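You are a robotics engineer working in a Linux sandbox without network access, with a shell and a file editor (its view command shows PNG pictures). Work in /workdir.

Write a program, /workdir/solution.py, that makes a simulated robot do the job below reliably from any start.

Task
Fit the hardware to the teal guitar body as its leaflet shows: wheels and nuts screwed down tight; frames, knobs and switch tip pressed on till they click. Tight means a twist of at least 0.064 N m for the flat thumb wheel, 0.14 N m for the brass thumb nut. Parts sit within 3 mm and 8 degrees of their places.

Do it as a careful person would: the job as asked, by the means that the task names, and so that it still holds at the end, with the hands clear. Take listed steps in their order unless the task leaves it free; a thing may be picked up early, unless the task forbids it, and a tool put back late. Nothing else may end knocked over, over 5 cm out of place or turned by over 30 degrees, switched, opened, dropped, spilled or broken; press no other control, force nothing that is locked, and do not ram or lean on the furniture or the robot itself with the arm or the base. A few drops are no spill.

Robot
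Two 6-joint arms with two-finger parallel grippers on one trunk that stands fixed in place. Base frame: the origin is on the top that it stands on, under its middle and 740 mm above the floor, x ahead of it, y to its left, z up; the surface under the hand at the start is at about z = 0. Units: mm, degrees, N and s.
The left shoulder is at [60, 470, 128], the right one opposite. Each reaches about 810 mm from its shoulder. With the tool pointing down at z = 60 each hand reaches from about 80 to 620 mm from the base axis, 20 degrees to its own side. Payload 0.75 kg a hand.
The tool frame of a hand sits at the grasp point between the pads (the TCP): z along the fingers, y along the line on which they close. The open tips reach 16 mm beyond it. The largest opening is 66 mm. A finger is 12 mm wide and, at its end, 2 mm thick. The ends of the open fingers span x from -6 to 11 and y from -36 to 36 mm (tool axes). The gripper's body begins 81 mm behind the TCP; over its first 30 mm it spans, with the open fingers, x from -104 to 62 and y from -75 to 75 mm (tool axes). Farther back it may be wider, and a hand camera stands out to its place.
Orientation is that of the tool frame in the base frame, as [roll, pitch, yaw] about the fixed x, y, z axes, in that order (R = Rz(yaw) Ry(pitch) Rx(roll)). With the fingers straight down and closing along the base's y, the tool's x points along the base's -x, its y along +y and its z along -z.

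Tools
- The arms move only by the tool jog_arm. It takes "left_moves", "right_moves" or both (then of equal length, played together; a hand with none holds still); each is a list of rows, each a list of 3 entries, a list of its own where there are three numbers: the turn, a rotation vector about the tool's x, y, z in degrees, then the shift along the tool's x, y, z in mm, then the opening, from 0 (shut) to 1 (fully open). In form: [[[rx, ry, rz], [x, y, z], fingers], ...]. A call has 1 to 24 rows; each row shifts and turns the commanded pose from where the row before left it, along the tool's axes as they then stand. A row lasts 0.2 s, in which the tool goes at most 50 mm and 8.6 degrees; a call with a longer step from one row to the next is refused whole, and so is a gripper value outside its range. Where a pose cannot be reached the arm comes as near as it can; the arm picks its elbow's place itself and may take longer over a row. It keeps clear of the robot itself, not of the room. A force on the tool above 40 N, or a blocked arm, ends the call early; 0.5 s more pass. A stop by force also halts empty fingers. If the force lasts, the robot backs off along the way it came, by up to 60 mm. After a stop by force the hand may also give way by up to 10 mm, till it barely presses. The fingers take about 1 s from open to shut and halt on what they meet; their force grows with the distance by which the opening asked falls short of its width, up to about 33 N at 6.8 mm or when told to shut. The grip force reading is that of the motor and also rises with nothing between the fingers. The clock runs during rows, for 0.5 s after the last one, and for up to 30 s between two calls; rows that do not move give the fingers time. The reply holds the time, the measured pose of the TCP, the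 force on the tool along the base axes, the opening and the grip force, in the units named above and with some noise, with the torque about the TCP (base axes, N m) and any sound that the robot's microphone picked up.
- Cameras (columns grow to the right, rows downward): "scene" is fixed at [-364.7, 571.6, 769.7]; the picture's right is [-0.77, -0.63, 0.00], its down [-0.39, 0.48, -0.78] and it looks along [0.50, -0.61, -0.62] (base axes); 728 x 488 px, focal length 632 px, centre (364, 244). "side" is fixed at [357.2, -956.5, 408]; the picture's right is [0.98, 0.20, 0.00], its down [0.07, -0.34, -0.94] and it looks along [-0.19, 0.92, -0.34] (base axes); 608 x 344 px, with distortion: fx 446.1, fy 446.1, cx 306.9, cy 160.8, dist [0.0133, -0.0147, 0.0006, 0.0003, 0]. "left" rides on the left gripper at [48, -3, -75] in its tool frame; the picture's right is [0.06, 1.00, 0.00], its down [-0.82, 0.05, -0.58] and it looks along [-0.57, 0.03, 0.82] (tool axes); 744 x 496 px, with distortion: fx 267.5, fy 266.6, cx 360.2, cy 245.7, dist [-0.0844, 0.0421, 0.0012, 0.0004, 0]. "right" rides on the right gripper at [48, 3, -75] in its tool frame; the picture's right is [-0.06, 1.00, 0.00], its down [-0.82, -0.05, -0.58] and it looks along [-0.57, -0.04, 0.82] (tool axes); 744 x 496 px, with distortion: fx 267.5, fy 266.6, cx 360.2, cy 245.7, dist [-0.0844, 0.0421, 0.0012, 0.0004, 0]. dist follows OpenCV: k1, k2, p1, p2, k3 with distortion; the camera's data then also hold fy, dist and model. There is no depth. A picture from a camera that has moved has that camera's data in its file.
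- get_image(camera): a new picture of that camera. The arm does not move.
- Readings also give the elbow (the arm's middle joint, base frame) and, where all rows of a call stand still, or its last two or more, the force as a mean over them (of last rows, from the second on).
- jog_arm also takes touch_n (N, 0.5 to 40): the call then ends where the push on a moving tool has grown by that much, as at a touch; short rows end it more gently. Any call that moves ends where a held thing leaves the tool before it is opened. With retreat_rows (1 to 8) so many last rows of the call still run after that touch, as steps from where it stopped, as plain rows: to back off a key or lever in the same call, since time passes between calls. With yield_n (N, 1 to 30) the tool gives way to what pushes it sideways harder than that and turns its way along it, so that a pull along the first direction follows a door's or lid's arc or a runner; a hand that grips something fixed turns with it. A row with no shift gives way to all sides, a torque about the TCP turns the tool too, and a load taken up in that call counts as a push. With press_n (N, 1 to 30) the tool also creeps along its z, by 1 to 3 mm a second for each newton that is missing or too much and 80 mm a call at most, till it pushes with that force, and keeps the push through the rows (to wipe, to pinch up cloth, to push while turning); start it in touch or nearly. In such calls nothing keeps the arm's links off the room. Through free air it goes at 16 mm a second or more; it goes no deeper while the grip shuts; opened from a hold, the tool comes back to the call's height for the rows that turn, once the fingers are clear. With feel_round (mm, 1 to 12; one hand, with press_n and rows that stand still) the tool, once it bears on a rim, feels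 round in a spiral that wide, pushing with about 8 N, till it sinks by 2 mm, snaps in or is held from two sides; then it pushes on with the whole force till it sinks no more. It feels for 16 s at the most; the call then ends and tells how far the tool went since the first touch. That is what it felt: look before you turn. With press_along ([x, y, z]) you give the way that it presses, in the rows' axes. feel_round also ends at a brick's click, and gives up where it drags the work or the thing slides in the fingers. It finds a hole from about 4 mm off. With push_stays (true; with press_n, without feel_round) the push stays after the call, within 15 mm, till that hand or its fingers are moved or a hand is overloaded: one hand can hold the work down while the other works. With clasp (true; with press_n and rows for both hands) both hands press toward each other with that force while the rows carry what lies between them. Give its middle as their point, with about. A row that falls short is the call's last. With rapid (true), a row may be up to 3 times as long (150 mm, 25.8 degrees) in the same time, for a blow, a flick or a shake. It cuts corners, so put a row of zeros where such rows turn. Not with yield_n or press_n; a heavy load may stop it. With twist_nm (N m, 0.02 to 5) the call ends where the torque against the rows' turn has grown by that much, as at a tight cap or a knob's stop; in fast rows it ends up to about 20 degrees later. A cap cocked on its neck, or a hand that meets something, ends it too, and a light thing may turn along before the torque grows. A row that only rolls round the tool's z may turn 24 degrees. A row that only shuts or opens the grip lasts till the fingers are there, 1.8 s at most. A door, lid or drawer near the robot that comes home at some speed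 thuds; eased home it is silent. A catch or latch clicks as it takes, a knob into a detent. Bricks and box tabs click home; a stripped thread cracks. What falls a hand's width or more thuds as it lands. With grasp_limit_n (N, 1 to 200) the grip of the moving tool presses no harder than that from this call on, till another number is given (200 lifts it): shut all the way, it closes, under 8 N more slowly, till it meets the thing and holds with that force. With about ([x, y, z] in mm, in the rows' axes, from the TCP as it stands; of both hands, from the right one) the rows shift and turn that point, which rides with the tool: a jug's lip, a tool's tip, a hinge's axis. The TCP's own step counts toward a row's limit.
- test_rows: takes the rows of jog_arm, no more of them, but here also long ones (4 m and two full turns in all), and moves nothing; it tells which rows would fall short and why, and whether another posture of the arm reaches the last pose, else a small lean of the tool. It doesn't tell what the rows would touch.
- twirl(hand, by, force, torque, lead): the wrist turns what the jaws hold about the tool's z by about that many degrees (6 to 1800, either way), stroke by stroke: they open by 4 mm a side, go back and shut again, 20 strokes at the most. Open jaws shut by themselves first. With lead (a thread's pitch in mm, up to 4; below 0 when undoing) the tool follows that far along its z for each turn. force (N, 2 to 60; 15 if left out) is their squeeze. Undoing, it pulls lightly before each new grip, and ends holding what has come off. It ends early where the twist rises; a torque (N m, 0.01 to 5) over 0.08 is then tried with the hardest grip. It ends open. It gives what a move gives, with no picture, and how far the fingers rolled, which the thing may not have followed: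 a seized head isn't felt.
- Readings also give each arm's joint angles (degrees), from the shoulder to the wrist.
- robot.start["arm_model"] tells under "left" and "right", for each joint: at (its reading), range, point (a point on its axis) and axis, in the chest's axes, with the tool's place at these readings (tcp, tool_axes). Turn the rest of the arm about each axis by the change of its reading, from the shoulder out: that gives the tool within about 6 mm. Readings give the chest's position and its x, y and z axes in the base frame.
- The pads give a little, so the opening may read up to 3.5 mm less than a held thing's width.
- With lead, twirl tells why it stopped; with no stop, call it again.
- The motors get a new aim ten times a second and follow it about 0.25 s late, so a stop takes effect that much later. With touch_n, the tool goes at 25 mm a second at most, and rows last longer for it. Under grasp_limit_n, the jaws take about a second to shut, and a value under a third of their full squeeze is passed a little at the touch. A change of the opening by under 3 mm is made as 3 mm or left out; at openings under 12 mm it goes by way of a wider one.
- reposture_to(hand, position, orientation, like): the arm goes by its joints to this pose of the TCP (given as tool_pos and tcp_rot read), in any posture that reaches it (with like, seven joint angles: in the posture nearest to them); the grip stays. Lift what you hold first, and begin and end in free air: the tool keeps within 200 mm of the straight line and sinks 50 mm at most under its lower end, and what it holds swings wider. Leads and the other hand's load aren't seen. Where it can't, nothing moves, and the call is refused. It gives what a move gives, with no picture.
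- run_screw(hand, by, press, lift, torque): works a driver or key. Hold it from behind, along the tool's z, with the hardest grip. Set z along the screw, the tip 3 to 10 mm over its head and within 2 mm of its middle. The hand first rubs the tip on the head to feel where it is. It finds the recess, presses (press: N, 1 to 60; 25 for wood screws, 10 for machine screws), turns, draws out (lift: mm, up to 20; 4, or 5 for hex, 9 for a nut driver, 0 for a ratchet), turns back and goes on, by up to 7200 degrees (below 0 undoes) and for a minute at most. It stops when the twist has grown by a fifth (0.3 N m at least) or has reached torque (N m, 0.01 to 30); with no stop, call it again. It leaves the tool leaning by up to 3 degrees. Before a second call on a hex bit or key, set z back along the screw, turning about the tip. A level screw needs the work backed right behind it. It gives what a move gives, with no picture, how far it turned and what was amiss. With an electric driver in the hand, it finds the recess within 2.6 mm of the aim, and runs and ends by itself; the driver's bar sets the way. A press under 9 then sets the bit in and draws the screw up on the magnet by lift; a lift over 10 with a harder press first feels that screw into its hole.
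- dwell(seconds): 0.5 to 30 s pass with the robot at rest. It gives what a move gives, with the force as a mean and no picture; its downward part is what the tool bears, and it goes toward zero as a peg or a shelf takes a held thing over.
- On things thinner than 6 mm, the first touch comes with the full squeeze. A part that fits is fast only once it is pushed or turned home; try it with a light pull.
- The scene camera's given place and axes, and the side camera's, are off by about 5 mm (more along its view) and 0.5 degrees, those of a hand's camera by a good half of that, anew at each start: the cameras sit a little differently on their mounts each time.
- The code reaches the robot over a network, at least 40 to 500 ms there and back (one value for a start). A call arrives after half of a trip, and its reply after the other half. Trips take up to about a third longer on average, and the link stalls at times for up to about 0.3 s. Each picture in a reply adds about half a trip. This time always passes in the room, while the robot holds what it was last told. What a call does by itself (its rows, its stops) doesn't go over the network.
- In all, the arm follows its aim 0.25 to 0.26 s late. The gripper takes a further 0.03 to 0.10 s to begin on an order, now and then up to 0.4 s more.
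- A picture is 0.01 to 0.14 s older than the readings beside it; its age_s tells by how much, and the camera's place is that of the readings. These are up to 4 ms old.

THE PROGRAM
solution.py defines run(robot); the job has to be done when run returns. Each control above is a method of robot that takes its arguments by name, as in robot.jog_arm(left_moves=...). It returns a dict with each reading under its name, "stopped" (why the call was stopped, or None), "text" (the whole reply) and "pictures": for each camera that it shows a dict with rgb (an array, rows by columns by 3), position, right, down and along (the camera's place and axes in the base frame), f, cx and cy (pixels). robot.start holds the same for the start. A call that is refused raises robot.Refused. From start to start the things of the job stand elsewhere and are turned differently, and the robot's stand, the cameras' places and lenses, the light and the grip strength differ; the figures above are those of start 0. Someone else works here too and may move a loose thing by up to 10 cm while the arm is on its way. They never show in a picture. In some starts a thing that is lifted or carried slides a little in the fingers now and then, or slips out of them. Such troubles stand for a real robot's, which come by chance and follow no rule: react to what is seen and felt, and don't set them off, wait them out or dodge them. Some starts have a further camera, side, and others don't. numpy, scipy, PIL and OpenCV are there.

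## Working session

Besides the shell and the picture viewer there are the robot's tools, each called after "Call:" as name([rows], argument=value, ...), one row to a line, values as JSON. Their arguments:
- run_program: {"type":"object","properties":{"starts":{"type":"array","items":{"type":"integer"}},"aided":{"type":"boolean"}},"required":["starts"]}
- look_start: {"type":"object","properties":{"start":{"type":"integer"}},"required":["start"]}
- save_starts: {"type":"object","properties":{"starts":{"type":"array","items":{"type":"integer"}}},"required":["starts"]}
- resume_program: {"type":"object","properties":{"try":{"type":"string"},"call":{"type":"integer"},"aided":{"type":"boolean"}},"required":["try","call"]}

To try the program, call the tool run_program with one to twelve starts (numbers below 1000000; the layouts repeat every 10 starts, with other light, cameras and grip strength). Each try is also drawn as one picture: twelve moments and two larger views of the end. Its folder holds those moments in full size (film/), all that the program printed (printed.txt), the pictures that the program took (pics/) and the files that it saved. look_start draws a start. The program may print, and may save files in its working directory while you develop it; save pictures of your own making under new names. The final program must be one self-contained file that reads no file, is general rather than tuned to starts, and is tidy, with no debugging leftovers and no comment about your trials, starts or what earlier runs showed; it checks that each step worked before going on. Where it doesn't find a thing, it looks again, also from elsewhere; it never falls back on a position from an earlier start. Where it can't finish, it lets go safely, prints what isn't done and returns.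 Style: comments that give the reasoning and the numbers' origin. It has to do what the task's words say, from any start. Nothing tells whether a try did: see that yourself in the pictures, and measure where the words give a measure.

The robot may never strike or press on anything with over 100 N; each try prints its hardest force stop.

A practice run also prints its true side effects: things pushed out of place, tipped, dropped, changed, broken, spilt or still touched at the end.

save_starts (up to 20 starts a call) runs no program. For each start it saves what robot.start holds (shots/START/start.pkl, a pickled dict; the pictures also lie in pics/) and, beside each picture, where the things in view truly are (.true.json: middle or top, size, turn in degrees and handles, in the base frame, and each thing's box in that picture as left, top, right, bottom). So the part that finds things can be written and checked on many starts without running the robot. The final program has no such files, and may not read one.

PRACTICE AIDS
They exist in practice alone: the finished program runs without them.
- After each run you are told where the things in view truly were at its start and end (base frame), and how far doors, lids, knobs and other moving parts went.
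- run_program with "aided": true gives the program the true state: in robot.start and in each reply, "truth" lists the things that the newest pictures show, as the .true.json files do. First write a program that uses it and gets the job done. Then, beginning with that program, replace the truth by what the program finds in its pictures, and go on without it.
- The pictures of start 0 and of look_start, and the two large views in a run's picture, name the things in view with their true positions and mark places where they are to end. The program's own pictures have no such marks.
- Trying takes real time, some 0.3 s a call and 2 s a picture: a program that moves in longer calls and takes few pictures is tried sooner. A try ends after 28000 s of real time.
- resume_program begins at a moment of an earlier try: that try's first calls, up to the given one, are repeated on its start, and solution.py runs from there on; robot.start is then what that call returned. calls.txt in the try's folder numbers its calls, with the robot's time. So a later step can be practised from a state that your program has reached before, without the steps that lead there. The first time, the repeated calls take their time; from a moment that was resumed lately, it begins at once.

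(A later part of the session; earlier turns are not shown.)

```bash
cd /workdir; awk -F'[][]' '$2>=750 && $2<=800' runs/027_start94/notes.txt | cut -c1-220; echo; awk -F'[][]' '$2>=780 && $2<=950' runs/027_start93/notes.txt | grep -v cand | cut -c1-200
```

```text
[752]     lower 7.0 [-0.18  0.06 -0.43] [ 1.28 -2.57 10.11]
[753]   <  press_n=5 feel_round=3 press_along=[ 0.01 -0.    1.  ] the left went: [0.7, 0.1, -3.0] | row 10: sank [cmd=meas]
[753] felt [ 0.63  0.4  -3.57] [ 3.12 -4.14  6.98]
[755]     lower 7.0 [ 0.18 -0.52 -6.08] [ 1.18 -2.31  7.61]
[757]     lower 7.0 [ 0.01  0.02 -6.07] [0.06 0.3  7.91]
[757] lowered [ 0.82 -0.11 -6.07] of 5.8 T[264.0, 43.0] yaw -91.0 tilt 0 z [49.0, 52.0]
[761]   body (0.21 0.24 -0.54|-0.16 -0.04 0.02) 0.84 321
[761] inspect (-0.02 0.24 -0.03|0.12 -0.07 -0.78) 1.01 154 T[264.0, 42.0] yaw -91.0 tilt 0 z [49.0, 52.0]
[761] ===== 12 switch tip  
[762] plan switch tip right 17.1 (360.9 -413.5 12.2|90.0 -0.0 -45.2) tool (345.9 -428.4 21.6|0.0 40.0 -135.2) regrip (510.0 -420.0 0.0|0.0 0.0 -30.0)
[766] spot (-0.59 5.88 0.21|0.02 -3.70 0.00) z 0.0 0.98 31 
[769] spot (0.33 -0.24 -0.09|0.01 -0.52 0.00) z 0.3 0.87 31 
[773] TROUBLE the hand met something on its way down
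[775] ===== 12 switch tip  
[790]    rack (403.0 -394.8 -0.3|1.4 -0.5 90.2) 0.8 4
[790]    rack (445.5 -335.7 -0.2|0.1 0.3 0.5) 0.41 4
[790]    rack (324.6 -344.2 -0.0|0.1 -0.0 90.2) 0.37 2
[790]    cand switch tip (346.8 -431.5 6.3|90.0 0.0 134.6) 0.53 0.01 1.7 4
[790]    cand switch tip (362.1 -417.2 6.3|90.0 -0.0 -46.3) 0.7 0.05 1.5 4
[790]    cand switch tip (359.4 -415.0 12.2|90.0 -0.0 -32.5) 0.73 0.04 0.6 4
[790] seek switch tip ['(359.4 -415.0 12.2|90.0 -0.0 -32.5)'] 
[791] plan switch tip right 17.0 (359.4 -415.0 12.2|90.0 -0.0 -32.5) tool (349.5 -430.5 25.0|-0.0 -50.0 57.5) regrip (330.0 -360.0 0.0|0.0 0.0 -60.0)
[793] spot (2.36 -0.82 0.21|-0.18 -9.57 -0.01) z 5.1 0.88 57 
[796] spot (-0.29 -1.09 -1.74|0.01 0.43 0.00) z 4.0 0.86 57 

[780]     lower 7.0 [ 0.16 -0.47 -6.11] [ 0.44 -1.01  9.6 ]
[780] lowered [-0.6   0.87 -6.11] of 5.8 T[263.0, 41.0] yaw -91.0 tilt 0 z [49.0, 52.0]
[784]   body (-0.27 -0.47 -1.70|0.04 -0.43 -0.03) 0.85 336
[784] inspect (0.02 0.45 0.29|0.36 -0.32 -0.04) 1.0 154 T[263.0, 41.0] yaw -91.0 tilt 0 z [49.0, 52.0]
[784] ===== 12 switch tip  
[786] plan switch tip right 1.1 (322.9 -392.3 6.2|90.0 -0.0 -164.5) tool (323.1 -382.4 18.7|-0.0 0.0 -2.5) shove (282.9 -392.3 6.2|90.0 -0.0 -164.5)
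[789] spot (5.19 6.34 1.66|0.01 4.65 0.00) z 6.3 1.14 31 
[792] spot (-0.58 -1.01 -1.62|0.08 0.74 -0.00) z 5.2 0.66 37 
[807]    rack (380.5 -370.6 -1.4|1.0 -0.1 90.6) 0.85 4
[807]    rack (423.8 -427.6 0.2|0.0 -0.2 0.6) 0.35 4
[807]    rack (362.9 -246.4 -0.1|0.0 -0.0 157.5) 0.14 1
[807] seek switch tip ['(322.1 -392.4 6.2|90.0 -0.0 -153.0)'] 
[809] plan switch tip right 1.3 (322.1 -392.4 6.2|90.0 -0.0 -153.0) tool (320.3 -382.5 20.7|0.0 -0.0 9.0) shove (282.1 -392.4 6.2|90.0 -0.0 -153.0)
[811] spot (2.11 -1.19 0.07|0.05 -9.29 0.00) z -1.3 0.89 30 
[814] spot (-1.07 -1.98 -0.32|-0.03 2.09 0.00) z -3.3 0.95 32 
[818] at grip [-0.44  0.88  0.12]
[819] shut 20.8 [-0.33  0.57 -0.29]
[820] shoved [ 1.04  0.76 -0.06] [ 0.6 -0.4  2.9] 20.8
[838]    rack (379.0 -370.8 -0.7|0.9 -0.1 90.6) 0.93 3
[838]    rack (461.7 -350.9 -0.1|0.4 -0.0 86.1) 0.79 3
[838] seek switch tip ['(279.9 -392.0 6.2|90.0 0.0 -166.1)'] 
[839] plan switch tip right 17.7 (279.9 -392.0 6.2|90.0 0.0 -166.1) tool (275.5 -374.1 19.0|0.0 -50.0 -76.1) regrip (270.0 -420.0 0.0|0.0 0.0 -120.0)
[841] spot (-1.77 -2.37 -2.99|-0.43 4.78 0.03) z -2.5 1.0 44 
[844] spot (-0.10 0.46 -0.14|-0.02 0.06 0.00) z -2.0 0.83 60 
[848] at grip [-0.02  0.53  0.34]
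[849] shut 11.2 [-0.22  0.12  0.07]
[851] in hand (-0.15 -0.06 -0.39|0.04 -0.34 0.00) 0.61 31 w 11.2
[853] in hand (0.41 -0.01 -0.69|0.17 0.83 0.14) 1.0 31 w 11.2
[857]     lower 5.4 [-1.44  0.54 -1.07] [-0.4  0.9  1.1]
[859]     lower 5.4 [-1.35  0.46 -1.18] [ 0.55  2.05 12.9 ]
[859] put down (270.0 -420.0 0.0|0.0 0.0 -120.0) sunk 1.2
[863] plan switch tip right 6.4 (268.7 -419.5 0.0|0.0 0.0 -120.0) tool (275.4 -417.7 21.4|0.0 20.0 15.0) regrip (150.0 0.0 0.0|0.0 0.0 -120.0)
[865] spot (1.26 -0.34 -0.87|0.23 -0.10 -0.00) z -0.9 0.89 48 
[868] spot (-0.10 0.10 -0.86|0.23 -0.06 -0.00) z -1.8 1.09 47 
[873] at grip [ 0.06 -1.37  0.01]
[874] shut 11.2 [-0.36 -1.47 -0.36]
[876] in hand (-0.44 -0.04 -0.13|0.11 -3.73 0.06) 1.0 26 w 11.2
[878] in hand (-0.10 -0.05 0.11|0.03 0.33 0.02) 0.89 27 w 11.2
[882]     lower 7.0 [0.8  0.39 0.34] [1.8 1.2 7. ]
[884]     lower 7.0 [ 1.44 -1.06  0.01] [-0.35  6.8   9.34]
[884] put down (150.0 0.0 0.0|0.0 0.0 -120.0) sunk -0.0
[888]   < test_rows left hand would fall short: row 11, 12, 13 (row 11: the arm would meet the other arm; short by 39.0 mm and 2.0 degrees; no clear posture reaches the last pose from here; it does wi
[888] plan switch tip left 1.7 (151.4 -1.1 0.0|0.0 0.0 -120.0) tool (157.3 0.5 22.0|0.0 15.0 15.0) fit 
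[891] spot (0.65 -3.10 0.01|-0.09 -0.02 0.00) z -0.0 0.66 48 
[894] spot (-0.25 0.11 -0.14|0.06 0.01 -0.00) z -0.1 0.6 49 
[899] at grip [-0.74 -0.53  1.01]
[900] shut 11.2 [-0.73 -0.34  0.51]
[904] in hand (-0.68 0.09 -0.32|-0.01 -0.07 -0.02) 0.74 31 w 11.2
[904]   body (-1.66 0.44 -0.19|-0.13 0.56 -0.19) 0.8 184
[906] in hand (-0.59 0.07 -0.61|0.01 -0.01 -0.01) 0.85 62 w 11.2
[906]   body (-0.09 0.02 0.38|-0.11 0.30 0.00) 0.84 122
[908] in hand (-0.58 0.07 -0.63|-0.02 -0.03 -0.02) 0.89 93 w 11.2
[908]   body (0.27 0.02 -0.02|-0.01 0.20 0.04) 0.87 105
[910] hover [-0.09 -0.35  4.62]
[912]     lower 7.0 [-0.37  0.01  1.56] [1.22 1.63 9.89]
[914]     lower 7.0 [-0.25 -0.22  1.57] [ 4.55 -1.81 10.15]
[915]   <  press_n=5 feel_round=3 press_along=[-0.25 -0.03  0.97] the left went: [-3.9, 3.5, 0.0]
[916] reset [-0.12  0.22 -0.11] [-1.1  1.3  7.4]
[916] felt [-4.53  3.43  1.26] [-1.1  1.3  7.4]
[916] lowered [-4.53  3.43  1.26] of 10.3 
[916] TROUBLE it did not go onto its place
[918] ===== 12 switch tip held 
[920] in hand (-0.10 -0.00 0.02|-0.03 -0.08 -0.01) 0.8 30 w 10.9
[920]   body (-0.20 0.04 -0.05|-0.23 0.58 -0.04) 0.85 158
[922] in hand (-0.06 -0.01 0.02|-0.02 0.11 -0.00) 0.83 60 w 10.9
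[922]   body (0.17 0.09 0.13|-0.01 0.16 0.02) 0.86 116
[924] in hand (-0.07 -0.00 0.02|0.04 0.10 0.01) 0.82 90 w 10.9
[924]   body (0.08 0.01 0.13|0.01 0.58 0.06) 0.71 129
[925] hover [0.57 0.08 1.22]
[928]     lower 7.0 [ 0.86 -0.3   1.27] [ 6.36 -5.01  9.76]
[929]   <  press_n=5 feel_round=3 press_along=[-0.24 -0.05  0.97] the left went: [-1.1, 2.9, -6.1] | row 10: sank [cmd=meas]
[929] felt [-0.39  2.27 -4.8 ] [ 1.37 -0.57  7.19]
[931]   <  heard: snap
[931]     lower 7.0 [-0.25 -0.25 -9.65] [-1.8  1.7  7.6]
[933]     lower 7.0 [ 0.07  0.3  -9.9 ] [ 3.68 -1.88 11.3 ]
[933] lowered [-0.57  2.32 -9.9 ] of 10.3 
[936] ===== 13 black knob  
[938] plan black knob right 7.6 (33.4 -176.9 -0.1|0.0 0.1 -0.0) tool (41.6 -181.6 16.3|-0.0 35.1 -30.0) regrip (270.0 -360.0 0.0|0.0 0.0 -150.0)
[941] spot (0.74 0.53 -1.41|-0.08 -0.03 -0.00) z -1.5 1.39 92 T[36.0, -175.0] yaw -143.0 tilt 0 z [0.0, 16.0]
[944] spot (0.17 -0.35 -0.01|-0.35 -0.17 -0.00) z -1.6 1.39 99 T[36.0, -175.0] yaw -143.0 tilt 0 z [0.0, 16.0]
[948] at grip [ 0.93  0.07 -0.29]
[949] shut 23.1 [ 0.6  -0.32 -0.46]
```

```bash
cd /workdir; cat tmp/ins.sh; tmp/ins.sh 027 "12" | cut -c1-260
```

```text
#!/bin/bash
# ins.sh RUN STEPREGEX : insertion details
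cd /workdir
for d in runs/$1*; do echo "--- $d"; awk -v re="===== ($2) " '/=====/{p=($0 ~ re)} p' $d/notes.txt | grep -E "=====|hover|lower|felt|push|went|TROUBLE|reset|pull" | cut -c1-150; done
--- runs/027_start75
[921] ===== 12 switch tip  
[941]     lower 7.0 [ 0.72 -0.54  3.73] [ -3.9 -11.    0.3]
[942]     lower 7.0 [ 0.31  3.56 -0.05] [-0.2  0.7  1.9]
[944]     lower 7.0 [ 0.14  3.42 -2.63] [-2.51 -1.9   8.42]
[947]     lower 7.0 [ 0.54  1.84 -2.55] [-0.92  3.53 10.11]
[970]     lower 7.0 [ 1.03  1.52 -2.42] [0.4 0.3 2.7]
[972]     lower 7.0 [-0.    0.04 -2.53] [-3.96  0.06  7.54]
[997]     lower 6.0 [-1.42 -0.49  0.83] [0.9 0.2 1.9]
[998]     lower 6.0 [-1.11 -0.89 -2.65] [-0.8  1.6  9.8]
[1000]     lower 6.0 [-0.76  1.11 -2.93] [-0.2  -4.07 12.71]
[1023] hover [-0.13 -0.61  3.59]
[1024]     lower 7.0 [-1.78 -0.42 -1.32] [-5.9  5.  -0.8]
[1026]     lower 7.0 [ 0.26 -1.33 -6.12] [-3.5  1.7  3. ]
[1030]     lower 7.0 [-0.63  0.68 -8.73] [ 2.97 -2.64  6.74]
[1034]     lower 7.0 [-0.02  0.27 -9.53] [ 2.5  -1.92  8.47]
[1034] lowered [-0.38 -0.38 -9.53] of 10.3 
[1035] push 12 [0. 0. 0.] [ 2.05 -1.89  7.15] 11.2 []
[1036] push 16 [-0.02 -0.03  0.01] [ 5.   -4.93 10.85] 11.2 []
[1037] push 20 [-0.04  0.08 -0.29] [ 1.51 -1.12 14.34] 11.2 []
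[1038] push 24 [-0.04 -0.22 -0.79] [ 7.75 -7.25 19.4 ] 11.2 []
[1039] push 28 [-1.09  1.35 -9.81] [ 6.97 -6.87 18.33] 10.4 ['snap']
--- runs/027_start82
[847] ===== 12 switch tip  
[867]     lower 7.0 [-0.59 -0.59  1.47] [0.6 0.9 1.9]
[868]     lower 7.0 [ 0.12 -0.67 -2.71] [-0.5 -0.6  6.6]
[870]     lower 7.0 [-0.4   0.08 -2.71] [1.29 0.19 8.04]
[894]     lower 5.3 [-0.65 -0.07  0.28] [-3.2 -0.2  1.6]
[896]     lower 5.3 [-0.78 -0.1  -1.49] [-1.25  3.79 11.93]
[898]     lower 5.3 [-0.69 -0.17 -1.57] [-1.62  3.68 12.62]
[920]     lower 7.0 [1.03 0.88 0.84] [-0.4 -2.7  5.4]
[922]     lower 7.0 [0.6  2.6  0.92] [-1.99  0.22 10.55]
[946] hover [-0.2   0.37  1.36]
[947]     lower 7.0 [ 0.88  0.23 -4.03] [ 1.3 -0.3  4.8]
[949]     lower 7.0 [-0.06 -0.05 -9.43] [-0.2  -3.32  6.18]
[951]     lower 7.0 [ -0.21   0.12 -10.91] [ 2.96 -5.09 11.67]
[953]     lower 7.0 [  0.03  -0.08 -10.92] [-1.77 -1.26 10.88]
[953] lowered [  0.64   0.22 -10.92] of 10.3 
--- runs/027_start89
[838] ===== 12 switch tip  
[889]     lower 7.0 [-0.15 -0.54 -0.51] [-5.8 -3.8  2.5]
[891]     lower 7.0 [-0.77  0.52 -1.19] [ 1.94 -2.5  14.97]
[914]     lower 7.0 [0.34 0.24 0.26] [1.6 0.8 7.4]
[916]     lower 7.0 [0.52 1.15 0.33] [-0.83  1.54 10.4 ]
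[941] hover [-0.85  0.29  1.54]
[942]     lower 7.0 [-0.02 -0.09 -2.81] [ 1.  -1.   5.1]
[944]     lower 7.0 [-0.26 -0.04 -6.21] [-4.63  1.56  6.77]
[946]     lower 7.0 [  0.09   0.02 -10.3 ] [-2.18 -0.66  4.93]
[948]     lower 7.0 [  0.07  -0.03 -10.82] [-2.93  0.25  7.9 ]
[948] lowered [ -0.12  -0.14 -10.82] of 10.3 
--- runs/027_start90
[839] ===== 12 switch tip  
[859]     lower 7.0 [ 1.24 -0.04  0.37] [0.1 0.5 1.7]
[861]     lower 7.0 [ 0.77  0.21 -1.05] [2.51 0.14 7.46]
[863]     lower 7.0 [-0.36  0.55 -1.02] [3.11 0.47 6.87]
[886]     lower 7.0 [-0.54 -0.08  1.76] [-2.2 -0.3  7.2]
[888]     lower 7.0 [-0.55 -0.08  1.68] [-4.52 -1.33 11.4 ]
[910]     lower 7.0 [ 0.18  0.52 -0.07] [1.5 0.1 5.1]
[912]     lower 7.0 [ 0.46  1.1  -0.18] [-1.71  1.63 10.27]
[937] hover [ 0.29 -0.04  3.37]
[939]     lower 7.0 [ 1.34  0.49 -0.26] [-0.37  3.42 11.  ]
[941]     lower 7.0 [ 2.27 -0.05 -0.28] [ 0.06  3.77 10.6 ]
[942]   <  press_n=5 feel_round=3 press_along=[-0.24 -0.02  0.97] the left went: [-1.3, -0.4, -5.1] | row 10: sank [cmd=meas]
[942] felt [ 0.76 -0.5  -5.48] [1.44 1.47 7.27]
[944]     lower 7.0 [-0.19  0.01 -7.49] [-0.4  4.2  7. ]
[946]     lower 7.0 [  0.05  -0.26 -11.19] [2.13 0.86 6.74]
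[948]     lower 7.0 [ -0.     0.04 -11.39] [ 2.53  0.24 11.33]
[948] lowered [  0.62  -0.72 -11.39] of 10.3 
--- runs/027_start91
[879] ===== 12 switch tip  
[900]     lower 7.0 [ 0.29 -0.92 -1.69] [ 2.  -0.5  2.9]
[902]     lower 7.0 [ 0.19 -0.91 -2.19] [ 3.6  -0.45 11.62]
[925]     lower 5.4 [-0.2  -0.32  1.03] [1.8 0.2 2.4]
[927]     lower 5.4 [-0.78 -0.4  -0.54] [ 2.03  2.61 10.8 ]
[929]     lower 5.4 [-0.72 -0.67 -0.64] [ 1.71  2.15 13.05]
[951]     lower 7.0 [-0.46  0.26  4.19] [-0.8 -2.3  2. ]
[953]     lower 7.0 [-0.13  1.23  1.35] [-0.71  4.39 10.24]
[955]     lower 7.0 [0.07 1.46 1.37] [-1.18  2.64  9.91]
[980] hover [0.74 0.28 3.59]
[981]     lower 7.0 [-0.06  0.23 -0.11] [ 2.3 -4.3 10.8]
[983]     lower 7.0 [ 0.1   0.41 -0.24] [ 5.19 -3.48 12.68]
[984]   <  press_n=5 feel_round=3 press_along=[-0.24 -0.02  0.97] the left went: [1.5, -1.7, -5.9] | row 10: sank [cmd=meas]
[984] felt [ 1.48 -1.33 -6.49] [-0.69  1.24  7.1 ]
[986]     lower 7.0 [ -0.44   0.01 -11.71] [-2.8  3.   9.2]
[988]     lower 7.0 [ -0.05   0.04 -11.93] [0.84 1.91 9.78]
[988] lowered [  0.99  -1.28 -11.93] of 10.3 
--- runs/027_start93
[784] ===== 12 switch tip  
[857]     lower 5.4 [-1.44  0.54 -1.07] [-0.4  0.9  1.1]
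[859]     lower 5.4 [-1.35  0.46 -1.18] [ 0.55  2.05 12.9 ]
[882]     lower 7.0 [0.8  0.39 0.34] [1.8 1.2 7. ]
[884]     lower 7.0 [ 1.44 -1.06  0.01] [-0.35  6.8   9.34]
[910] hover [-0.09 -0.35  4.62]
[912]     lower 7.0 [-0.37  0.01  1.56] [1.22 1.63 9.89]
[914]     lower 7.0 [-0.25 -0.22  1.57] [ 4.55 -1.81 10.15]
[915]   <  press_n=5 feel_round=3 press_along=[-0.25 -0.03  0.97] the left went: [-3.9, 3.5, 0.0]
[916] reset [-0.12  0.22 -0.11] [-1.1  1.3  7.4]
[916] felt [-4.53  3.43  1.26] [-1.1  1.3  7.4]
[916] lowered [-4.53  3.43  1.26] of 10.3 
[916] TROUBLE it did not go onto its place
[918] ===== 12 switch tip held 
[925] hover [0.57 0.08 1.22]
[928]     lower 7.0 [ 0.86 -0.3   1.27] [ 6.36 -5.01  9.76]
[929]   <  press_n=5 feel_round=3 press_along=[-0.24 -0.05  0.97] the left went: [-1.1, 2.9, -6.1] | row 10: sank [cmd=meas]
[929] felt [-0.39  2.27 -4.8 ] [ 1.37 -0.57  7.19]
[931]     lower 7.0 [-0.25 -0.25 -9.65] [-1.8  1.7  7.6]
[933]     lower 7.0 [ 0.07  0.3  -9.9 ] [ 3.68 -1.88 11.3 ]
[933] lowered [-0.57  2.32 -9.9 ] of 10.3 
--- runs/027_start94
[761] ===== 12 switch tip  
[773] TROUBLE the hand met something on its way down
[775] ===== 12 switch tip  
[811]     lower 7.0 [ 0.27  0.66 -0.67] [1.3 0.9 2.6]
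[813]     lower 7.0 [-0.11  0.93 -1.57] [-1.11 -0.4  12.02]
[835]     lower 6.6 [ 0.35 -0.52 -0.61] [0.9 1.3 5. ]
[837]     lower 6.6 [ 0.5   0.79 -0.71] [-0.44  6.01 10.41]
[861] hover [-0.86  0.19  2.7 ]
[863]     lower 7.0 [-0.49 -0.37  0.19] [-0.15 -2.84 12.33]
[864]     lower 7.0 [ 1.09 -0.27 -3.77] [ 0.4 -2.1  4.5]
[866]     lower 7.0 [ 0.01 -0.17 -7.11] [-2.75 -1.36  8.4 ]
[867]     lower 7.0 [ -0.17   0.03 -10.72] [ 1.1 -1.   8.7]
[869]     lower 7.0 [ -0.01  -0.08 -10.92] [-0.15 -3.12 12.21]
[869] lowered [  0.93  -0.48 -10.92] of 10.3 
--- runs/027_start96
[881] ===== 12 switch tip  
[901]     lower 3.9 [0.22 0.17 2.35] [-0.2  0.9  2.4]
[902]     lower 3.9 [-0.18 -0.33 -1.19] [0.8 1.5 2.6]
[905]     lower 3.9 [-0.48 -0.52 -3.28] [3.9  2.72 9.43]
[908]     lower 3.9 [-0.15 -0.58 -3.3 ] [ 2.77  1.79 10.82]
[932]     lower 7.0 [-0.75  0.21  0.1 ] [ -3.9 -11.3   3.6]
[935]     lower 7.0 [-0.13  3.28 -0.08] [ 0.92  7.88 10.18]
[961] hover [0.25 0.04 2.45]
[962]     lower 7.0 [ 0.1   0.82 -3.76] [ 1.5 -2.3  5.6]
[963]     lower 7.0 [-0.2  -0.04 -8.64] [ 2.6 -1.9  7. ]
[965]     lower 7.0 [  0.11  -0.02 -10.62] [-2.07  2.74  7.32]
[967]     lower 7.0 [  0.04   0.06 -10.66] [-3.09  3.71  7.32]
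[967] lowered [  0.05   0.82 -10.66] of 10.3 
```

```bash
cd /workdir; cat src/5_arm.py
```

```text
# ---------------------------------------------------------------- arms

# Link lengths and joint ranges are those of robot.start["arm_model"].  The first joint's range
# is narrower: test_rows reports the robot's own body in the way beyond 76 degrees.
UPPER_ARM, ELBOW_OFFSET, FOREARM, HAND = 300.0, 59.55, 300.0, 199.7
JOINT_AXES = (2, 1, 1, 0, 1, 0)
JOINT_RANGES = np.array([(-76, -104, 14, -175, 5, -175), (76, 70, 178, 175, 126, 175)]) * DEG
LINKS = [np.eye(4), np.eye(4), shift(ELBOW_OFFSET, 0, UPPER_ARM) @ turn(1, -np.pi / 2),
         shift(FOREARM), np.eye(4), np.eye(4)]
FLANGE = shift(HAND) @ turn(1, np.pi / 2)
# Friction lets each joint trail its aim by about this much (measured by turning back).
FRICTION = np.array([0.25, 0.5, 0.45, 0.15, 0.2, 0.2]) * DEG
# Motor torque for each radian that a joint trails its aim, in N mm (from the force readings).
STIFFNESS = np.array([43, 265, 227, 10.4, 37, 10.4]) * 1000
FULL_OPENING = 66.0
PAD = np.array([3.0, 0.0, 12.2])   # the middle of the fingertips' gripping faces, in tool axes
SAG = 2.0                          # a hand that is shaken loose settles this far below its aim


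class Trouble(Exception):
    """A step did not work; the message says what was seen or felt."""

    weight = 1   # how many attempts it uses up


class Stuck(Trouble):
    """All that the program knows has been tried, so that going on is of little use."""

    weight = 5


class NoWay(Trouble):
    """The hand cannot get to where it is wanted; nothing has moved."""


def between(A, B, count):
    """Poses on the straight way from A to B, without A."""
    spin = to_vector(inv(A) @ B)[3:]
    return [pose((A @ from_vector(np.r_[0, 0, 0, s * spin]))[:3, :3],
                 A[:3, 3] + s * (B[:3, 3] - A[:3, 3])) for s in np.arange(1, count + 1) / count]


class Arm:
    """One arm with its camera.

    The motors' readings are off from the true angles by offsets, which the Survey finds.
    Poses that go in and out of this class are true ones.  q holds the angles as read, and
    aim the angles of the commanded pose, which no reading tells and which is kept track of.
    """

    def __init__(self, robot, side, sounds):
        self.robot, self.side = robot, side
        self.sounds = sounds   # what the microphone has picked up, whichever arm moved
        start = robot.start
        self.shoulder = np.add(start["arm_model"][side]["point"][1], start["chest position"])
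        self.offsets = np.zeros(6)
        self.opening = FULL_OPENING
        self.take_readings(robot.dwell(seconds=0.5))
        self.aim = self.q
        self.mount = self.told_mount = inv(self.tool) @ Picture(self.snap()).told

    def frames(self, q):
        """The frames of the six joints, then the tool's."""
        frames = [shift(*self.shoulder)]
        for link, axis, angle in zip(LINKS, JOINT_AXES, q):
            frames.append(frames[-1] @ link @ turn(axis, angle))
        return frames[1:] + [frames[-1] @ FLANGE]

    def forward(self, q):
        return self.frames(q)[-1]

    def inverse(self, T):
        """Joint angles with the elbow up, for a pose or an array of poses.

        Beyond its reach the arm is stretched toward the pose, with the elbow out of its range.
        """
        x, y, z, tool = (T[..., :3, i] for i in range(4))
        wrist = tool - HAND * z - self.shoulder
        upper, bend = np.hypot(UPPER_ARM, ELBOW_OFFSET), np.arctan2(ELBOW_OFFSET, UPPER_ARM)
        d = np.clip(norm(wrist, axis=-1), 10, upper + FOREARM - 1e-6)
        at_shoulder = np.arccos((upper ** 2 + d ** 2 - FOREARM ** 2) / (2 * upper * d))
        at_elbow = np.arccos((upper ** 2 + FOREARM ** 2 - d ** 2) / (2 * upper * FOREARM))
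        q1 = np.arctan2(wrist[..., 1], wrist[..., 0])
        q2 = np.arctan2(norm(wrist[..., :2], axis=-1), wrist[..., 2]) - at_shoulder - bend
        q3 = np.pi - at_elbow + bend
        dip = q2 + q3 - np.pi / 2
        ahead = np.stack([np.cos(q1) * np.cos(dip), np.sin(q1) * np.cos(dip), -np.sin(dip)], -1)
        aside = np.stack([-np.sin(q1), np.cos(q1), 0 * q1], -1)
        under = np.cross(aside, ahead)
        return np.stack([q1, q2, q3, np.arctan2((aside * z).sum(-1), (under * z).sum(-1)),
                         np.arccos((ahead * z).sum(-1).clip(-1, 1)),
                         np.arctan2((ahead * y).sum(-1), -(ahead * x).sum(-1))], -1)

    def angles(self, T):
        """The readings at which the tool is truly at T."""
        return self.inverse(T) - self.offsets

    def reaches(self, T, margin=1 * DEG):
        q = self.angles(T)
        return np.all((q > JOINT_RANGES[0] + margin) & (q < JOINT_RANGES[1] - margin), axis=-1)

    @property
    def tool(self):
        return self.forward(self.q + self.offsets)

    def take_readings(self, reply):
        read = {key[len(self.side) + 1:]: value for key, value in reply.items()
                if key.startswith(self.side + "_")}
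        rotation = Rotation.from_euler("xyz", read["tcp_rot"], degrees=True).as_matrix()
        self.q = self.inverse(pose(rotation, read["tool_pos"]))
        self.width = read["width"]
        self.force = np.array(read.get("mean force", read["force"]))
        self.twist = -np.dot(read["moment"], rotation[:, 2])
        self.stopped = reply["stopped"]
        self.sounds += [str(reply["heard"])] if reply.get("heard") else []

    def rows(self, aims):
        """Rows that take the commanded pose from the first of these angles through the others."""
        poses = [self.forward(aim) for aim in aims]
        steps = [to_vector(inv(A) @ B) for A, B in zip(poses, poses[1:])]
        return [[list(s[3:] / DEG), list(s[:3]), self.opening / FULL_OPENING] for s in steps]

    def send(self, rows, aim, **options):
        """One call, which ends at aim unless it is stopped; a stop that was not asked for raises."""
        try:
            reply = self.robot.jog_arm(**{self.side + "_moves": rows}, **options)
        except self.robot.Refused as refusal:
            raise Trouble(f"a move was refused ({refusal})") from None
        self.take_readings(reply)
        self.aim = self.q if self.stopped else aim
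        if self.stopped and (set(options) <= {"about"} or "left the tool" in self.stopped):
            raise Trouble(self.stopped.split(";")[0])
        if "out of reach" in reply["text"]:
            self.reset()
            raise Trouble("the arm cannot get there")

    def reset(self):
        """Command the pose that the arm has, when it is no longer known what is commanded."""
        T = self.forward(self.q)
        orientation = Rotation.from_matrix(T[:3, :3]).as_euler("xyz", degrees=True)
        before = self.tool   #D
        try:
            self.take_readings(self.robot.reposture_to(
                hand=self.side, position=list(T[:3, 3]), orientation=list(orientation),
                like=list(np.insert(self.q / DEG, 2, 0))))
        except self.robot.Refused:
            self.send(self.rows([self.aim] * 9), self.aim, yield_n=1)
        note('reset', self.miss(before), self.force)   #D
        self.aim = self.q

    def split(self, a, b, pace):
        """Even steps from the angles a to b, of at most pace mm and 7.5 degrees at the tool."""
        rows = np.array([row[:2] for row in self.rows(np.linspace(a, b, 2 + int(np.abs(b - a).max() * 6)))])
        count = len(rows) * (norm(rows, axis=2) / (7.5, pace)).max()
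        return list(np.linspace(a, b, int(count) + 2)[1:])

    def play(self, aims, rest=1, pace=42.0):
        steps = [self.aim]
        for aim in aims:
            steps += self.split(steps[-1], aim, pace)
        steps += steps[-1:] * rest
        for first in range(0, len(steps) - 1, 24):
            piece = steps[first:first + 25]
            self.send(self.rows(piece), piece[-1])

    def follow(self, poses, touching=False, pace=42.0):
        """Go through the poses, with all joints turning evenly from one to the next.

        A joint that turns back stands still till its aim has crossed the friction, so the
        aim is put ahead of it; only by a part for small turns, or the arm hunts to and fro.
        """
        aims, q, lead = [], self.q, self.aim - self.q
        for goal in map(self.angles, poses):
            lead = np.clip(lead + 2 * (goal - q), -FRICTION, FRICTION)
            aims.append(goal + lead)
            q = goal
        self.play(aims, pace=pace)
        if not touching:
            # In free air no joint trails by more than its friction, which corrects the record.
            resting = np.clip(self.aim - self.q, -FRICTION, FRICTION)
            self.aim = self.q + np.where(np.abs(lead) < FRICTION, resting, lead)

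    def line(self, T, pace=20.0, start=None):
        start = self.tool if start is None else start
        return between(start, T, int(norm(T[:3, 3] - start[:3, 3]) / pace) + 1)

    def move(self, T, pace=20.0, touching=False):
        self.follow(self.line(T, pace), touching)

    def miss(self, T):
        """Where the fingertips are, from where they would be at T (base axes)."""
        return apply(self.tool, PAD) - apply(T, PAD)

    def ease(self, T, heights=(14, 7, 0), tolerance=(1.3, 1.3, 1.3), run_up=16):
        """Come down to T in steps.

        A joint at rest breaks loose with a jump of 0.2 to 0.4 degrees, so nudging to and fro
        is no use.  Steps in one direction keep the joints sliding, each makes up for the
        last one's miss, and a poor landing is tried again from above.
        """
        for height in heights:
            self.move(shift(z=height) @ T)
            if self.miss(T)[2] > height + 3 and self.force[2] > 8:
                raise Trouble("the hand met something on its way down")
        for slack in (1, 1.25, 1.5):
            if norm(self.miss(T) / tolerance) < slack:
                break
            self.follow([shift(z=run_up * h) @ T for h in (0.5, 1, 1, 0.67, 0.33, 0)])

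    def levers(self, T):
        """How the fingertips move for a turn of each joint (one row for each)."""
        frames = np.array(self.frames(self.inverse(T)))
        return np.cross(frames[range(6), :3, JOINT_AXES], apply(T, PAD) - frames[:6, :3, 3])

    def push(self, T, force):
        """Bear straight down with this force on what holds the fingertips at about T.

        The joints are unequally soft, so a pose commanded straight below would also push
        sideways, hard enough to slide the guitar.  Here each joint gets just its own share.
        """
        lead = -force * self.levers(T)[:, 2] / STIFFNESS
        self.play([self.angles(shift(z=SAG) @ T) + lead + np.clip(lead, -FRICTION, FRICTION)], rest=3, pace=6)

    def relax(self):
        """Aim at where the arm is, so that it neither pushes nor springs when the fingers open."""
        self.play([self.angles(shift(z=SAG) @ self.tool)], pace=10)

    def tug(self):
        """Pull up too lightly to shift the guitar; whether the hand comes free."""
        start = self.tool
        for force in (4, 7):
            self.push(start, -force)
            note('pull', force, self.miss(start), self.force)   #D
            if self.miss(start)[2] > 1.5:
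                return True
            if self.force[2] < -6:
                break
        self.relax()
        return False

    def lower(self, T, depth):
        """Sink along the vertical through T, to depth below it or till the hand bears on something.

        Returns how far below T it got.
        """
        levers = self.levers(T)
        stiffness = inv(levers.T @ (levers / STIFFNESS[:, None]))
        step = np.clip(9 / norm(stiffness[:, 2]), 2.5, 7)   # makes about 9 N if it is blocked
        sunk = -self.miss(T)[2]
        while sunk < depth:
            before = sunk
            # Friction can swallow a step or a push, so they grow till the reading shows that the
            # hand bears.  Only then is it a push, which in free air would swing the hand aside.
            for steps in (1, 1.7, 2.4):
                self.move(shift(z=-before - steps * step) @ T, touching=True)
                if -self.miss(T)[2] > before + step / 2 or self.force[2] > 5:
                    break
            for force in (7, 10, 13):
                if -self.miss(T)[2] > before + step / 2 or (force > 7 and self.force[2] > 6.5):
                    break
                self.push(self.tool, force)
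            sunk = -self.miss(T)[2]
            note('    lower %.1f' % step, self.miss(T), self.force)   #D
            if sunk < before + 1.2 or norm(self.miss(T)[:2]) > 4:   # it rests, or it slides off something
                break
            if sunk > 2:
                T = shift(*self.miss(T)[:2]) @ T
        return sunk

    def feel(self):
        """Rub a held part round on the rim that it rests on, so that it finds the hole."""
        self.send(self.rows([self.aim] * 11), self.aim, press_n=5, feel_round=3,
                  press_along=list(-self.tool[2, :3]))
        if not self.stopped:    # a search that runs out leaves the command a centimetre off
            self.reset()

    def roll(self, angle, x, **options):
        """Turn about the line along the fingers that lies at this tool x; False if stopped."""
        count = int(abs(angle) * max(1 / (24 * DEG), abs(x) / 1.8)) + 1   # a quick roll may shift 2 mm a row
        rows = [[[0, 0, step / DEG], [0, 0, 0], self.opening / FULL_OPENING]
                for step in [angle / count] * count + [0]]
        aim = self.inverse(self.forward(self.aim) @ shift(x) @ turn(2, angle) @ shift(-x))
        self.send(rows, aim, about=[x, 0, 0], **options)
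        return not self.stopped

    def set_fingers(self, opening):
        self.opening = float(np.clip(opening, 0, FULL_OPENING))
        self.play([], rest=2 + int(abs(self.opening - self.width) / 12))

    def allows(self, T):
        """Whether the arm can come down to T, and a little farther, without meeting the robot itself."""
        over = shift(z=30) @ T
        way = [self.aim, *np.linspace(self.angles(shift(z=20) @ self.tool), self.angles(over), 12),
               self.angles(shift(z=-5) @ T)]
        text = self.robot.test_rows(**{self.side + "_moves": self.rows(way)})["text"]
        # The first rows only tell how close to the robot the hand is now.
        short = re.findall(r"\d+", text.split("(")[0])
        return "robot's" not in text or max(map(int, short), default=len(way)) < 4

    def snap(self):
        return self.robot.get_image(camera=self.side)["pictures"][self.side]

    def look(self):
        picture = Picture(self.snap())
        picture.arm, picture.q = self, self.inverse(picture.told @ inv(self.told_mount))
        self.locate(picture)
        picture.mask_fingers(self.mount, self.width)
        return picture

    def locate(self, picture):
        picture.tool = self.forward(picture.q + self.offsets)
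        picture.camera = picture.tool @ self.mount


class Survey:
    """The body's pose and both arms' joint offsets, from all pictures of the body so far."""

    # Doubts before any picture: the body lies level on its mat; the readings are some degrees off.
    BODY_DOUBT = [100, 100, 1.0, 0.05 * DEG, 0.05 * DEG, 1]
    OFFSET_DOUBT = [1.5 * DEG] * 6
    # What constant offsets leave unexplained in a picture's pose.
    SCATTER = np.diag(np.square([0.3] * 3 + [0.1 * DEG] * 3))

    def __init__(self, arms, body):
        self.arms, self.body, self.sights = arms, body, []

    def add(self, arm, picture, found):
        """Take in a fit of the body, made with the body as its pivot."""
        weight = inv(inv(found.information + 1e-6 * np.eye(6)) + self.SCATTER)
        self.sights.append((arm, picture.q, arm.mount @ inv(picture.camera) @ found.pose, weight))
        for _ in range(2):
            self.improve()

    def improve(self):
        level = standing(*self.body[:2, 3], BODY_HEIGHT, heading(self.body))
        normal = np.diag(1 / np.r_[self.BODY_DOUBT, self.OFFSET_DOUBT * len(self.arms)] ** 2)
        gradient = normal @ np.concatenate([to_vector(inv(level) @ self.body)]
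                                           + [arm.offsets for arm in self.arms])
        to_body = inv(self.body)
        for arm, q, seen, weight in self.sights:
            frames = to_body @ np.array(arm.frames(q + arm.offsets))
            axes, first = frames[range(6), :3, JOINT_AXES], 6 + 6 * self.arms.index(arm)
            J = np.zeros((6, len(normal)))
            J[:, :6] = -np.eye(6)
            J[:, first:first + 6] = np.c_[np.cross(frames[:6, :3, 3], axes), axes].T
            normal += J.T @ weight @ J
            gradient += J.T @ weight @ to_vector(frames[6] @ seen)
        step = -np.linalg.solve(normal, gradient).reshape(-1, 6)
        self.body = self.body @ from_vector(step[0])
        for arm, change in zip(self.arms, step[1:]):
            arm.offsets = arm.offsets + change
```

```bash
cd /workdir; cat src/1_base.py src/2_shapes.py; sed -n 1,60p src/3_models.py
```

```text
"""Fit the hardware to the guitar body, in the order of its leaflet.

Units are mm, N and radians; poses are 4x4 matrices in the base frame.
"""
import re
from collections import namedtuple
from copy import copy
from functools import cached_property, lru_cache

import cv2
import numpy as np
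from scipy.interpolate import CubicSpline
from scipy.spatial.transform import Rotation

DEG = np.pi / 180
inv = np.linalg.inv
norm = np.linalg.norm


# ---------------------------------------------------------------- poses

def pose(rotation=None, position=(0, 0, 0)):
    T = np.eye(4)
    if rotation is not None:
        T[:3, :3] = rotation
    T[:3, 3] = position
    return T


def shift(x=0.0, y=0.0, z=0.0):
    return pose(None, (x, y, z))


def turn(axis, angle):
    """Rotation about the x, y or z axis (0, 1, 2)."""
    i, j = (axis + 1) % 3, (axis + 2) % 3
    T = np.eye(4)
    T[i, i] = T[j, j] = np.cos(angle)
    T[j, i] = np.sin(angle)
    T[i, j] = -T[j, i]
    return T


def from_vector(v):
    """Pose from a shift and a rotation vector."""
    return pose(cv2.Rodrigues(np.array(v[3:], float))[0], v[:3])


def to_vector(T):
    return np.r_[T[:3, 3], Rotation.from_matrix(T[:3, :3]).as_rotvec()]


def apply(T, points):
    return np.asarray(points, float) @ T[:3, :3].T + T[:3, 3]


def wrap(angle, period=2 * np.pi):
    return (angle + period / 2) % period - period / 2


def heading(T):
    return np.arctan2(T[1, 0], T[0, 0])


def lean(T):
    """Angle between a pose's z axis and straight up."""
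    return np.arccos(np.clip(T[2, 2], -1, 1))


def standing(x, y, z, yaw=0.0):
    return shift(x, y, z) @ turn(2, yaw)


DOWN = turn(1, np.pi)   # fingers down, closing along y, camera on the robot's side


# ---------------------------------------------------------------- shapes

def along_edges(corners, z, step=2.0, closed=True):
    """Points on a polygon's sides, clear of its corners, and the sides' directions."""
    corners = np.array(corners, float)
    ends = np.roll(corners, -1, 0)
    points, directions = [], []
    for a, b in list(zip(corners, ends))[:None if closed else -1]:
        n = max(2, int(norm(b - a) / step))
        points.append(a + (np.arange(n)[:, None] + 1) / (n + 1) * (b - a))
        directions.append(np.tile((b - a) / norm(b - a), (n, 1)))
    points, directions = np.vstack(points), np.vstack(directions)
    return np.c_[points, np.full(len(points), z)], np.c_[directions, np.zeros(len(points))]


def along_circle(radius, z, at=(0, 0)):
    a = np.linspace(0, 2 * np.pi, int(np.clip(4 * radius, 14, 48)), endpoint=False)
    return (np.c_[at[0] + radius * np.cos(a), at[1] + radius * np.sin(a), 0 * a + z],
            np.c_[-np.sin(a), np.cos(a), 0 * a])


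def rectangle(width, length, at=(0, 0)):
    return np.array([(-1, -1), (1, -1), (1, 1), (-1, 1)]) * (width / 2, length / 2) + at


def facing(eye, z):
    """1 if the eye looks down on a level face, -1 if up; 0 if it sees the face as one line, within 5 degrees."""
    return np.sign(eye[2] - z) * (abs(eye[2] - z) > 0.087 * norm(eye[:2]))


class Solid:
    """An upright convex column from z0 to z1: the base of Cylinder and Prism.

    edges names those that show in a picture: "top", "foot" and "sides".
    """

    def contour(self, eye):
        for name, (points, directions), faces_eye in (("top", self.top, facing(eye, self.z1) > 0),
                                                      ("foot", self.foot, facing(eye, self.z0) < 0)):
            if name in self.edges:
                outward = np.c_[directions[:, 1], -directions[:, 0]]
                keep = faces_eye | ((outward * (eye[:2] - points[:, :2])).sum(1) > 0)
                yield points[keep], directions[keep]
        n = int((self.z1 - self.z0) / 1.6) - 1
        if "sides" in self.edges and n > 1:
            for a, b in self.uprights(eye):
                a, b = np.r_[a, self.z0], np.r_[b, self.z1]
                yield np.linspace(a, b, n + 2)[1:-1], np.tile((b - a) / norm(b - a), (n, 1))

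    def hides(self, points, eye, margin):
        """Which points have this solid, grown by margin, between them and the eye."""
        ray = eye - points
        rise = np.where(np.abs(ray[:, 2]) < 1e-6, 1e-6, ray[:, 2])
        a, b = (self.z0 - margin - points[:, 2]) / rise, (self.z1 + margin - points[:, 2]) / rise
        enter, leave = np.maximum(np.minimum(a, b), 0), np.minimum(np.maximum(a, b), 1)
        return (enter < leave) & self.crossed(points[:, :2], ray[:, :2], enter, leave, margin)


class Cylinder(Solid):
    def __init__(self, radius, z0, z1, at=(0, 0), edges="top foot sides", top_radius=None):
        self.radius, self.top_radius = radius, top_radius or radius
        self.z0, self.z1, self.at, self.edges = z0, z1, np.array(at, float), edges
        self.top, self.foot = along_circle(self.top_radius, z1, at), along_circle(radius, z0, at)

    def uprights(self, eye):
        off = eye[:2] - self.at
        widening = (self.top_radius - self.radius) / (self.z1 - self.z0)
        radius = self.radius + widening * (eye[2] - self.z0)
        if norm(off) < abs(radius) + 0.2 * abs(eye[2] - self.z1):   # seen end on
            return []
        a = np.arctan2(off[1], off[0]) + np.array([-1, 1]) * np.arccos(radius / norm(off))
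        return [(self.at + self.radius * d, self.at + self.top_radius * d)
                for d in np.c_[np.cos(a), np.sin(a)]]

    def crossed(self, start, ray, enter, leave, margin):
        start = start - self.at
        t = np.clip(-(start * ray).sum(1) / ((ray * ray).sum(1) + 1e-9), enter, leave)
        return norm(start + t[:, None] * ray, axis=1) < self.top_radius + margin


class Cone(Cylinder):
    """The tapering end of a cylinder.  Its foot shows where it is the outline, and all round from above."""

    def contour(self, eye):
        yield from super().contour(eye)
        points, directions = self.foot
        outward = (np.c_[directions[:, 1], -directions[:, 0]] * (eye - points)[:, :2]).sum(1)
        taper = (self.radius - self.top_radius) / (self.z1 - self.z0)
        from_above = norm(eye[:2]) < 0.65 * (eye[2] - self.z0)
        keep = ((outward < 0) | from_above) & (outward + taper * (eye[2] - self.z0) > 0)
        yield points[keep], directions[keep]


class Prism(Solid):
    def __init__(self, corners, z0, z1, edges="top foot sides"):
        self.corners, self.z0, self.z1, self.edges = np.array(corners, float), z0, z1, edges
        self.top, self.foot = along_edges(corners, z1), along_edges(corners, z0)
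        side = np.roll(self.corners, -1, 0) - self.corners
        self.normals = np.c_[side[:, 1], -side[:, 0]] / norm(side, axis=1)[:, None]

    def uprights(self, eye):
        near = (self.normals * (eye[:2] - self.corners)).sum(1) > 0
        return [(corner, corner) for corner in self.corners[near != np.roll(near, 1)]]

    def crossed(self, start, ray, enter, leave, margin):
        room = (self.normals * self.corners).sum(1) + margin - start @ self.normals.T
        rate = ray @ self.normals.T
        t = room / np.where(np.abs(rate) < 1e-9, 1e-9, rate)
        enter = np.maximum(enter, np.where(rate < 0, t, -np.inf).max(1))
        return enter < np.minimum(leave, np.where(rate >= 0, t, np.inf).min(1))


class Shape:
    """Solids, plus lines drawn on faces that look up (marks) or down (undermarks)."""

    def __init__(self, solids, marks=(), undermarks=()):
        self.solids, self.marks, self.undermarks = list(solids), list(marks), list(undermarks)

    def contour(self, eye, smallest=0):
        """Points on the edges that the eye can see, and the edges' directions."""
        lines = [line for solid in self.solids for line in solid.contour(eye)]
        lines += [line for line in self.marks if facing(eye, line[0][0, 2]) > 0]
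        lines += [line for line in self.undermarks if facing(eye, line[0][0, 2]) < 0]
        lines = [line for line in lines if len(line[0]) and np.ptp(line[0], axis=0).max() > smallest]
        points, directions = (np.vstack(a) for a in zip(*lines))
        # Where an edge is foreshortened its points would pile up, so they are thinned out.
        length = norm(np.cross(directions, points - eye), axis=1) / norm(points - eye, axis=1)
        seen = (np.diff(np.floor(np.cumsum(np.minimum(1.2 * length, 1))), prepend=0) > 0)
        seen &= (length > 0.2) & ~self.hides(points, eye, -0.4)
        return points[seen], directions[seen]

    def hides(self, points, eye, margin):
        return np.any([solid.hides(points, eye, margin) for solid in self.solids], axis=0)


class Assembly:
    """A shape with parts on it, which are given with their poses in its axes; below z = 0 they are sunk in.

    The parts have some play, so each joins in with a few edge points only.
    """

    def __init__(self, shape, parts):
        self.things = [(shape, np.eye(4))] + parts

    def contour(self, eye):
        lines = []
        for i, (shape, T) in enumerate(self.things):
            points, directions = shape.contour(apply(inv(T), eye))
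            some = slice(None, None, len(points) // 24 + 1 if i else 1)
            lines.append((apply(T, points[some]), directions[some] @ T[:3, :3].T, 0 * points[some, 0] + i))
        points, directions, owners = map(np.concatenate, zip(*lines))
        seen = points[:, 2] > -0.5
        for i, (shape, T) in enumerate(self.things):
            seen &= (owners == i) | ~shape.hides(apply(inv(T), points), apply(inv(T), eye), 1.2)
        return points[seen], directions[seen]


# ---------------------------------------------------------------- the guitar
# All sizes were measured from hand-camera pictures.  The body's frame has its origin on the
# top face in the middle of the bridge cavity, y toward the neck and x toward the switch side.

BODY_HEIGHT = 42.0
OUTLINE = [
    (-34.6, 185.3), (-36.2, 184.3), (-39, 177.2), (-43, 163.8), (-47, 156.2), (-54.8, 160.3),
    (-58.9, 168.2), (-63.6, 177.8), (-72.9, 189.7), (-100.9, 187.7), (-112.8, 175.1),
    (-117.9, 159.4), (-120.8, 138.4), (-117.4, 107.8), (-109.3, 86.2), (-105.9, 63),
    (-114.9, 36.9), (-129.1, 18.5), (-143.9, -7.4), (-152.2, -38.1), (-153.2, -61.2),
    (-152.1, -83.5), (-146.9, -116.1), (-131, -141.1), (-109.9, -157.2), (-83, -170.8),
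    (-57.2, -169.1), (-42.7, -162.2), (-9.6, -146), (17.6, -144), (37.9, -150.5),
    (70.4, -164.4), (88.9, -170), (108.3, -165.6), (123.6, -151.7), (134.6, -139.8),
    (148.2, -112.5), (149.8, -88.4), (148.4, -63.8), (146.6, -34.9), (129.4, 16.6),
    (118.6, 32.6), (101.8, 60.8), (101.3, 89), (111.3, 110.2), (121, 130.7), (125.9, 161.9),
    (119.9, 192.9), (109.8, 214.8), (100.1, 222.8), (81.6, 224), (69.7, 214.5), (64.7, 201.1),
    (62.2, 191.3), (56.2, 177.1), (53, 174.6), (44.2, 178.4), (36.8, 185.8), (34.6, 187.9)]
NECK_POCKET = [(27.3, 186), (27.3, 127.8), (-27.3, 127.8), (-27.3, 186)]
NECK_CAVITY, BRIDGE_CAVITY = (0, 86), (0, 0)
CAVITY_DEPTH = 17.7
BRIDGE_POSTS = [(-37, -46), (37, -46)]
TAIL_STUDS = [(-41, -94), (41, -94)]
POTS = [(-90, 10), (-110, -36), (-107, -85), (-83, -130)]   # from the neck to the tail
GUARD_PINS = [(-68, 70), (-74, 134)]
SWITCH = (90, 156)

Post = namedtuple("Post", "base_radius shoulder radius top")
BRIDGE_POST = Post(6.0, 4.5, 2.45, 23.2)
TAIL_STUD = Post(7.5, 3.6, 2.9, 24.4)
POT = Post(6.6, 2.5, 2.95, 12.2)
GUARD_PIN = Post(7.0, 7.5, 3.0, 13.3)
SWITCH_LEVER = Post(6.0, 7.5, 2.15, 18.6)


def body_outline(step):
    knots = np.r_[0, np.cumsum(norm(np.diff(OUTLINE, axis=0), axis=1))]
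    curve, t = CubicSpline(knots, OUTLINE), np.arange(4, knots[-1] - 4, step)
    directions = curve(t, 1) / norm(curve(t, 1), axis=1)[:, None]
    return np.c_[curve(t), 0 * t], np.c_[directions, 0 * t]


def body_shape():
    marks = [body_outline(3.5), along_edges(NECK_POCKET, 0.0, 3.0, closed=False)]
    marks += [along_edges(rectangle(72, 40, at), 0.0, 3.0) for at in (NECK_CAVITY, BRIDGE_CAVITY)]
    solids = []
    for post, places in ((BRIDGE_POST, BRIDGE_POSTS), (TAIL_STUD, TAIL_STUDS), (POT, POTS),
                         (GUARD_PIN, GUARD_PINS), (SWITCH_LEVER, [SWITCH])):
        for at in places:
            # A base's wall mirrors the lacquer, so only its top rim makes a sure edge.
            if post is POT:
                a = np.arange(6) * np.pi / 3
                corners = at + post.base_radius * np.c_[np.cos(a), np.sin(a)]
                solids.append(Prism(corners, 0, post.shoulder, edges="top"))
            else:
                solids.append(Cylinder(post.base_radius, 0, post.shoulder, at, edges="top"))
            solids.append(Cylinder(post.radius, post.shoulder, post.top - 0.6, at, edges="sides"))
    return Shape(solids, marks)
```

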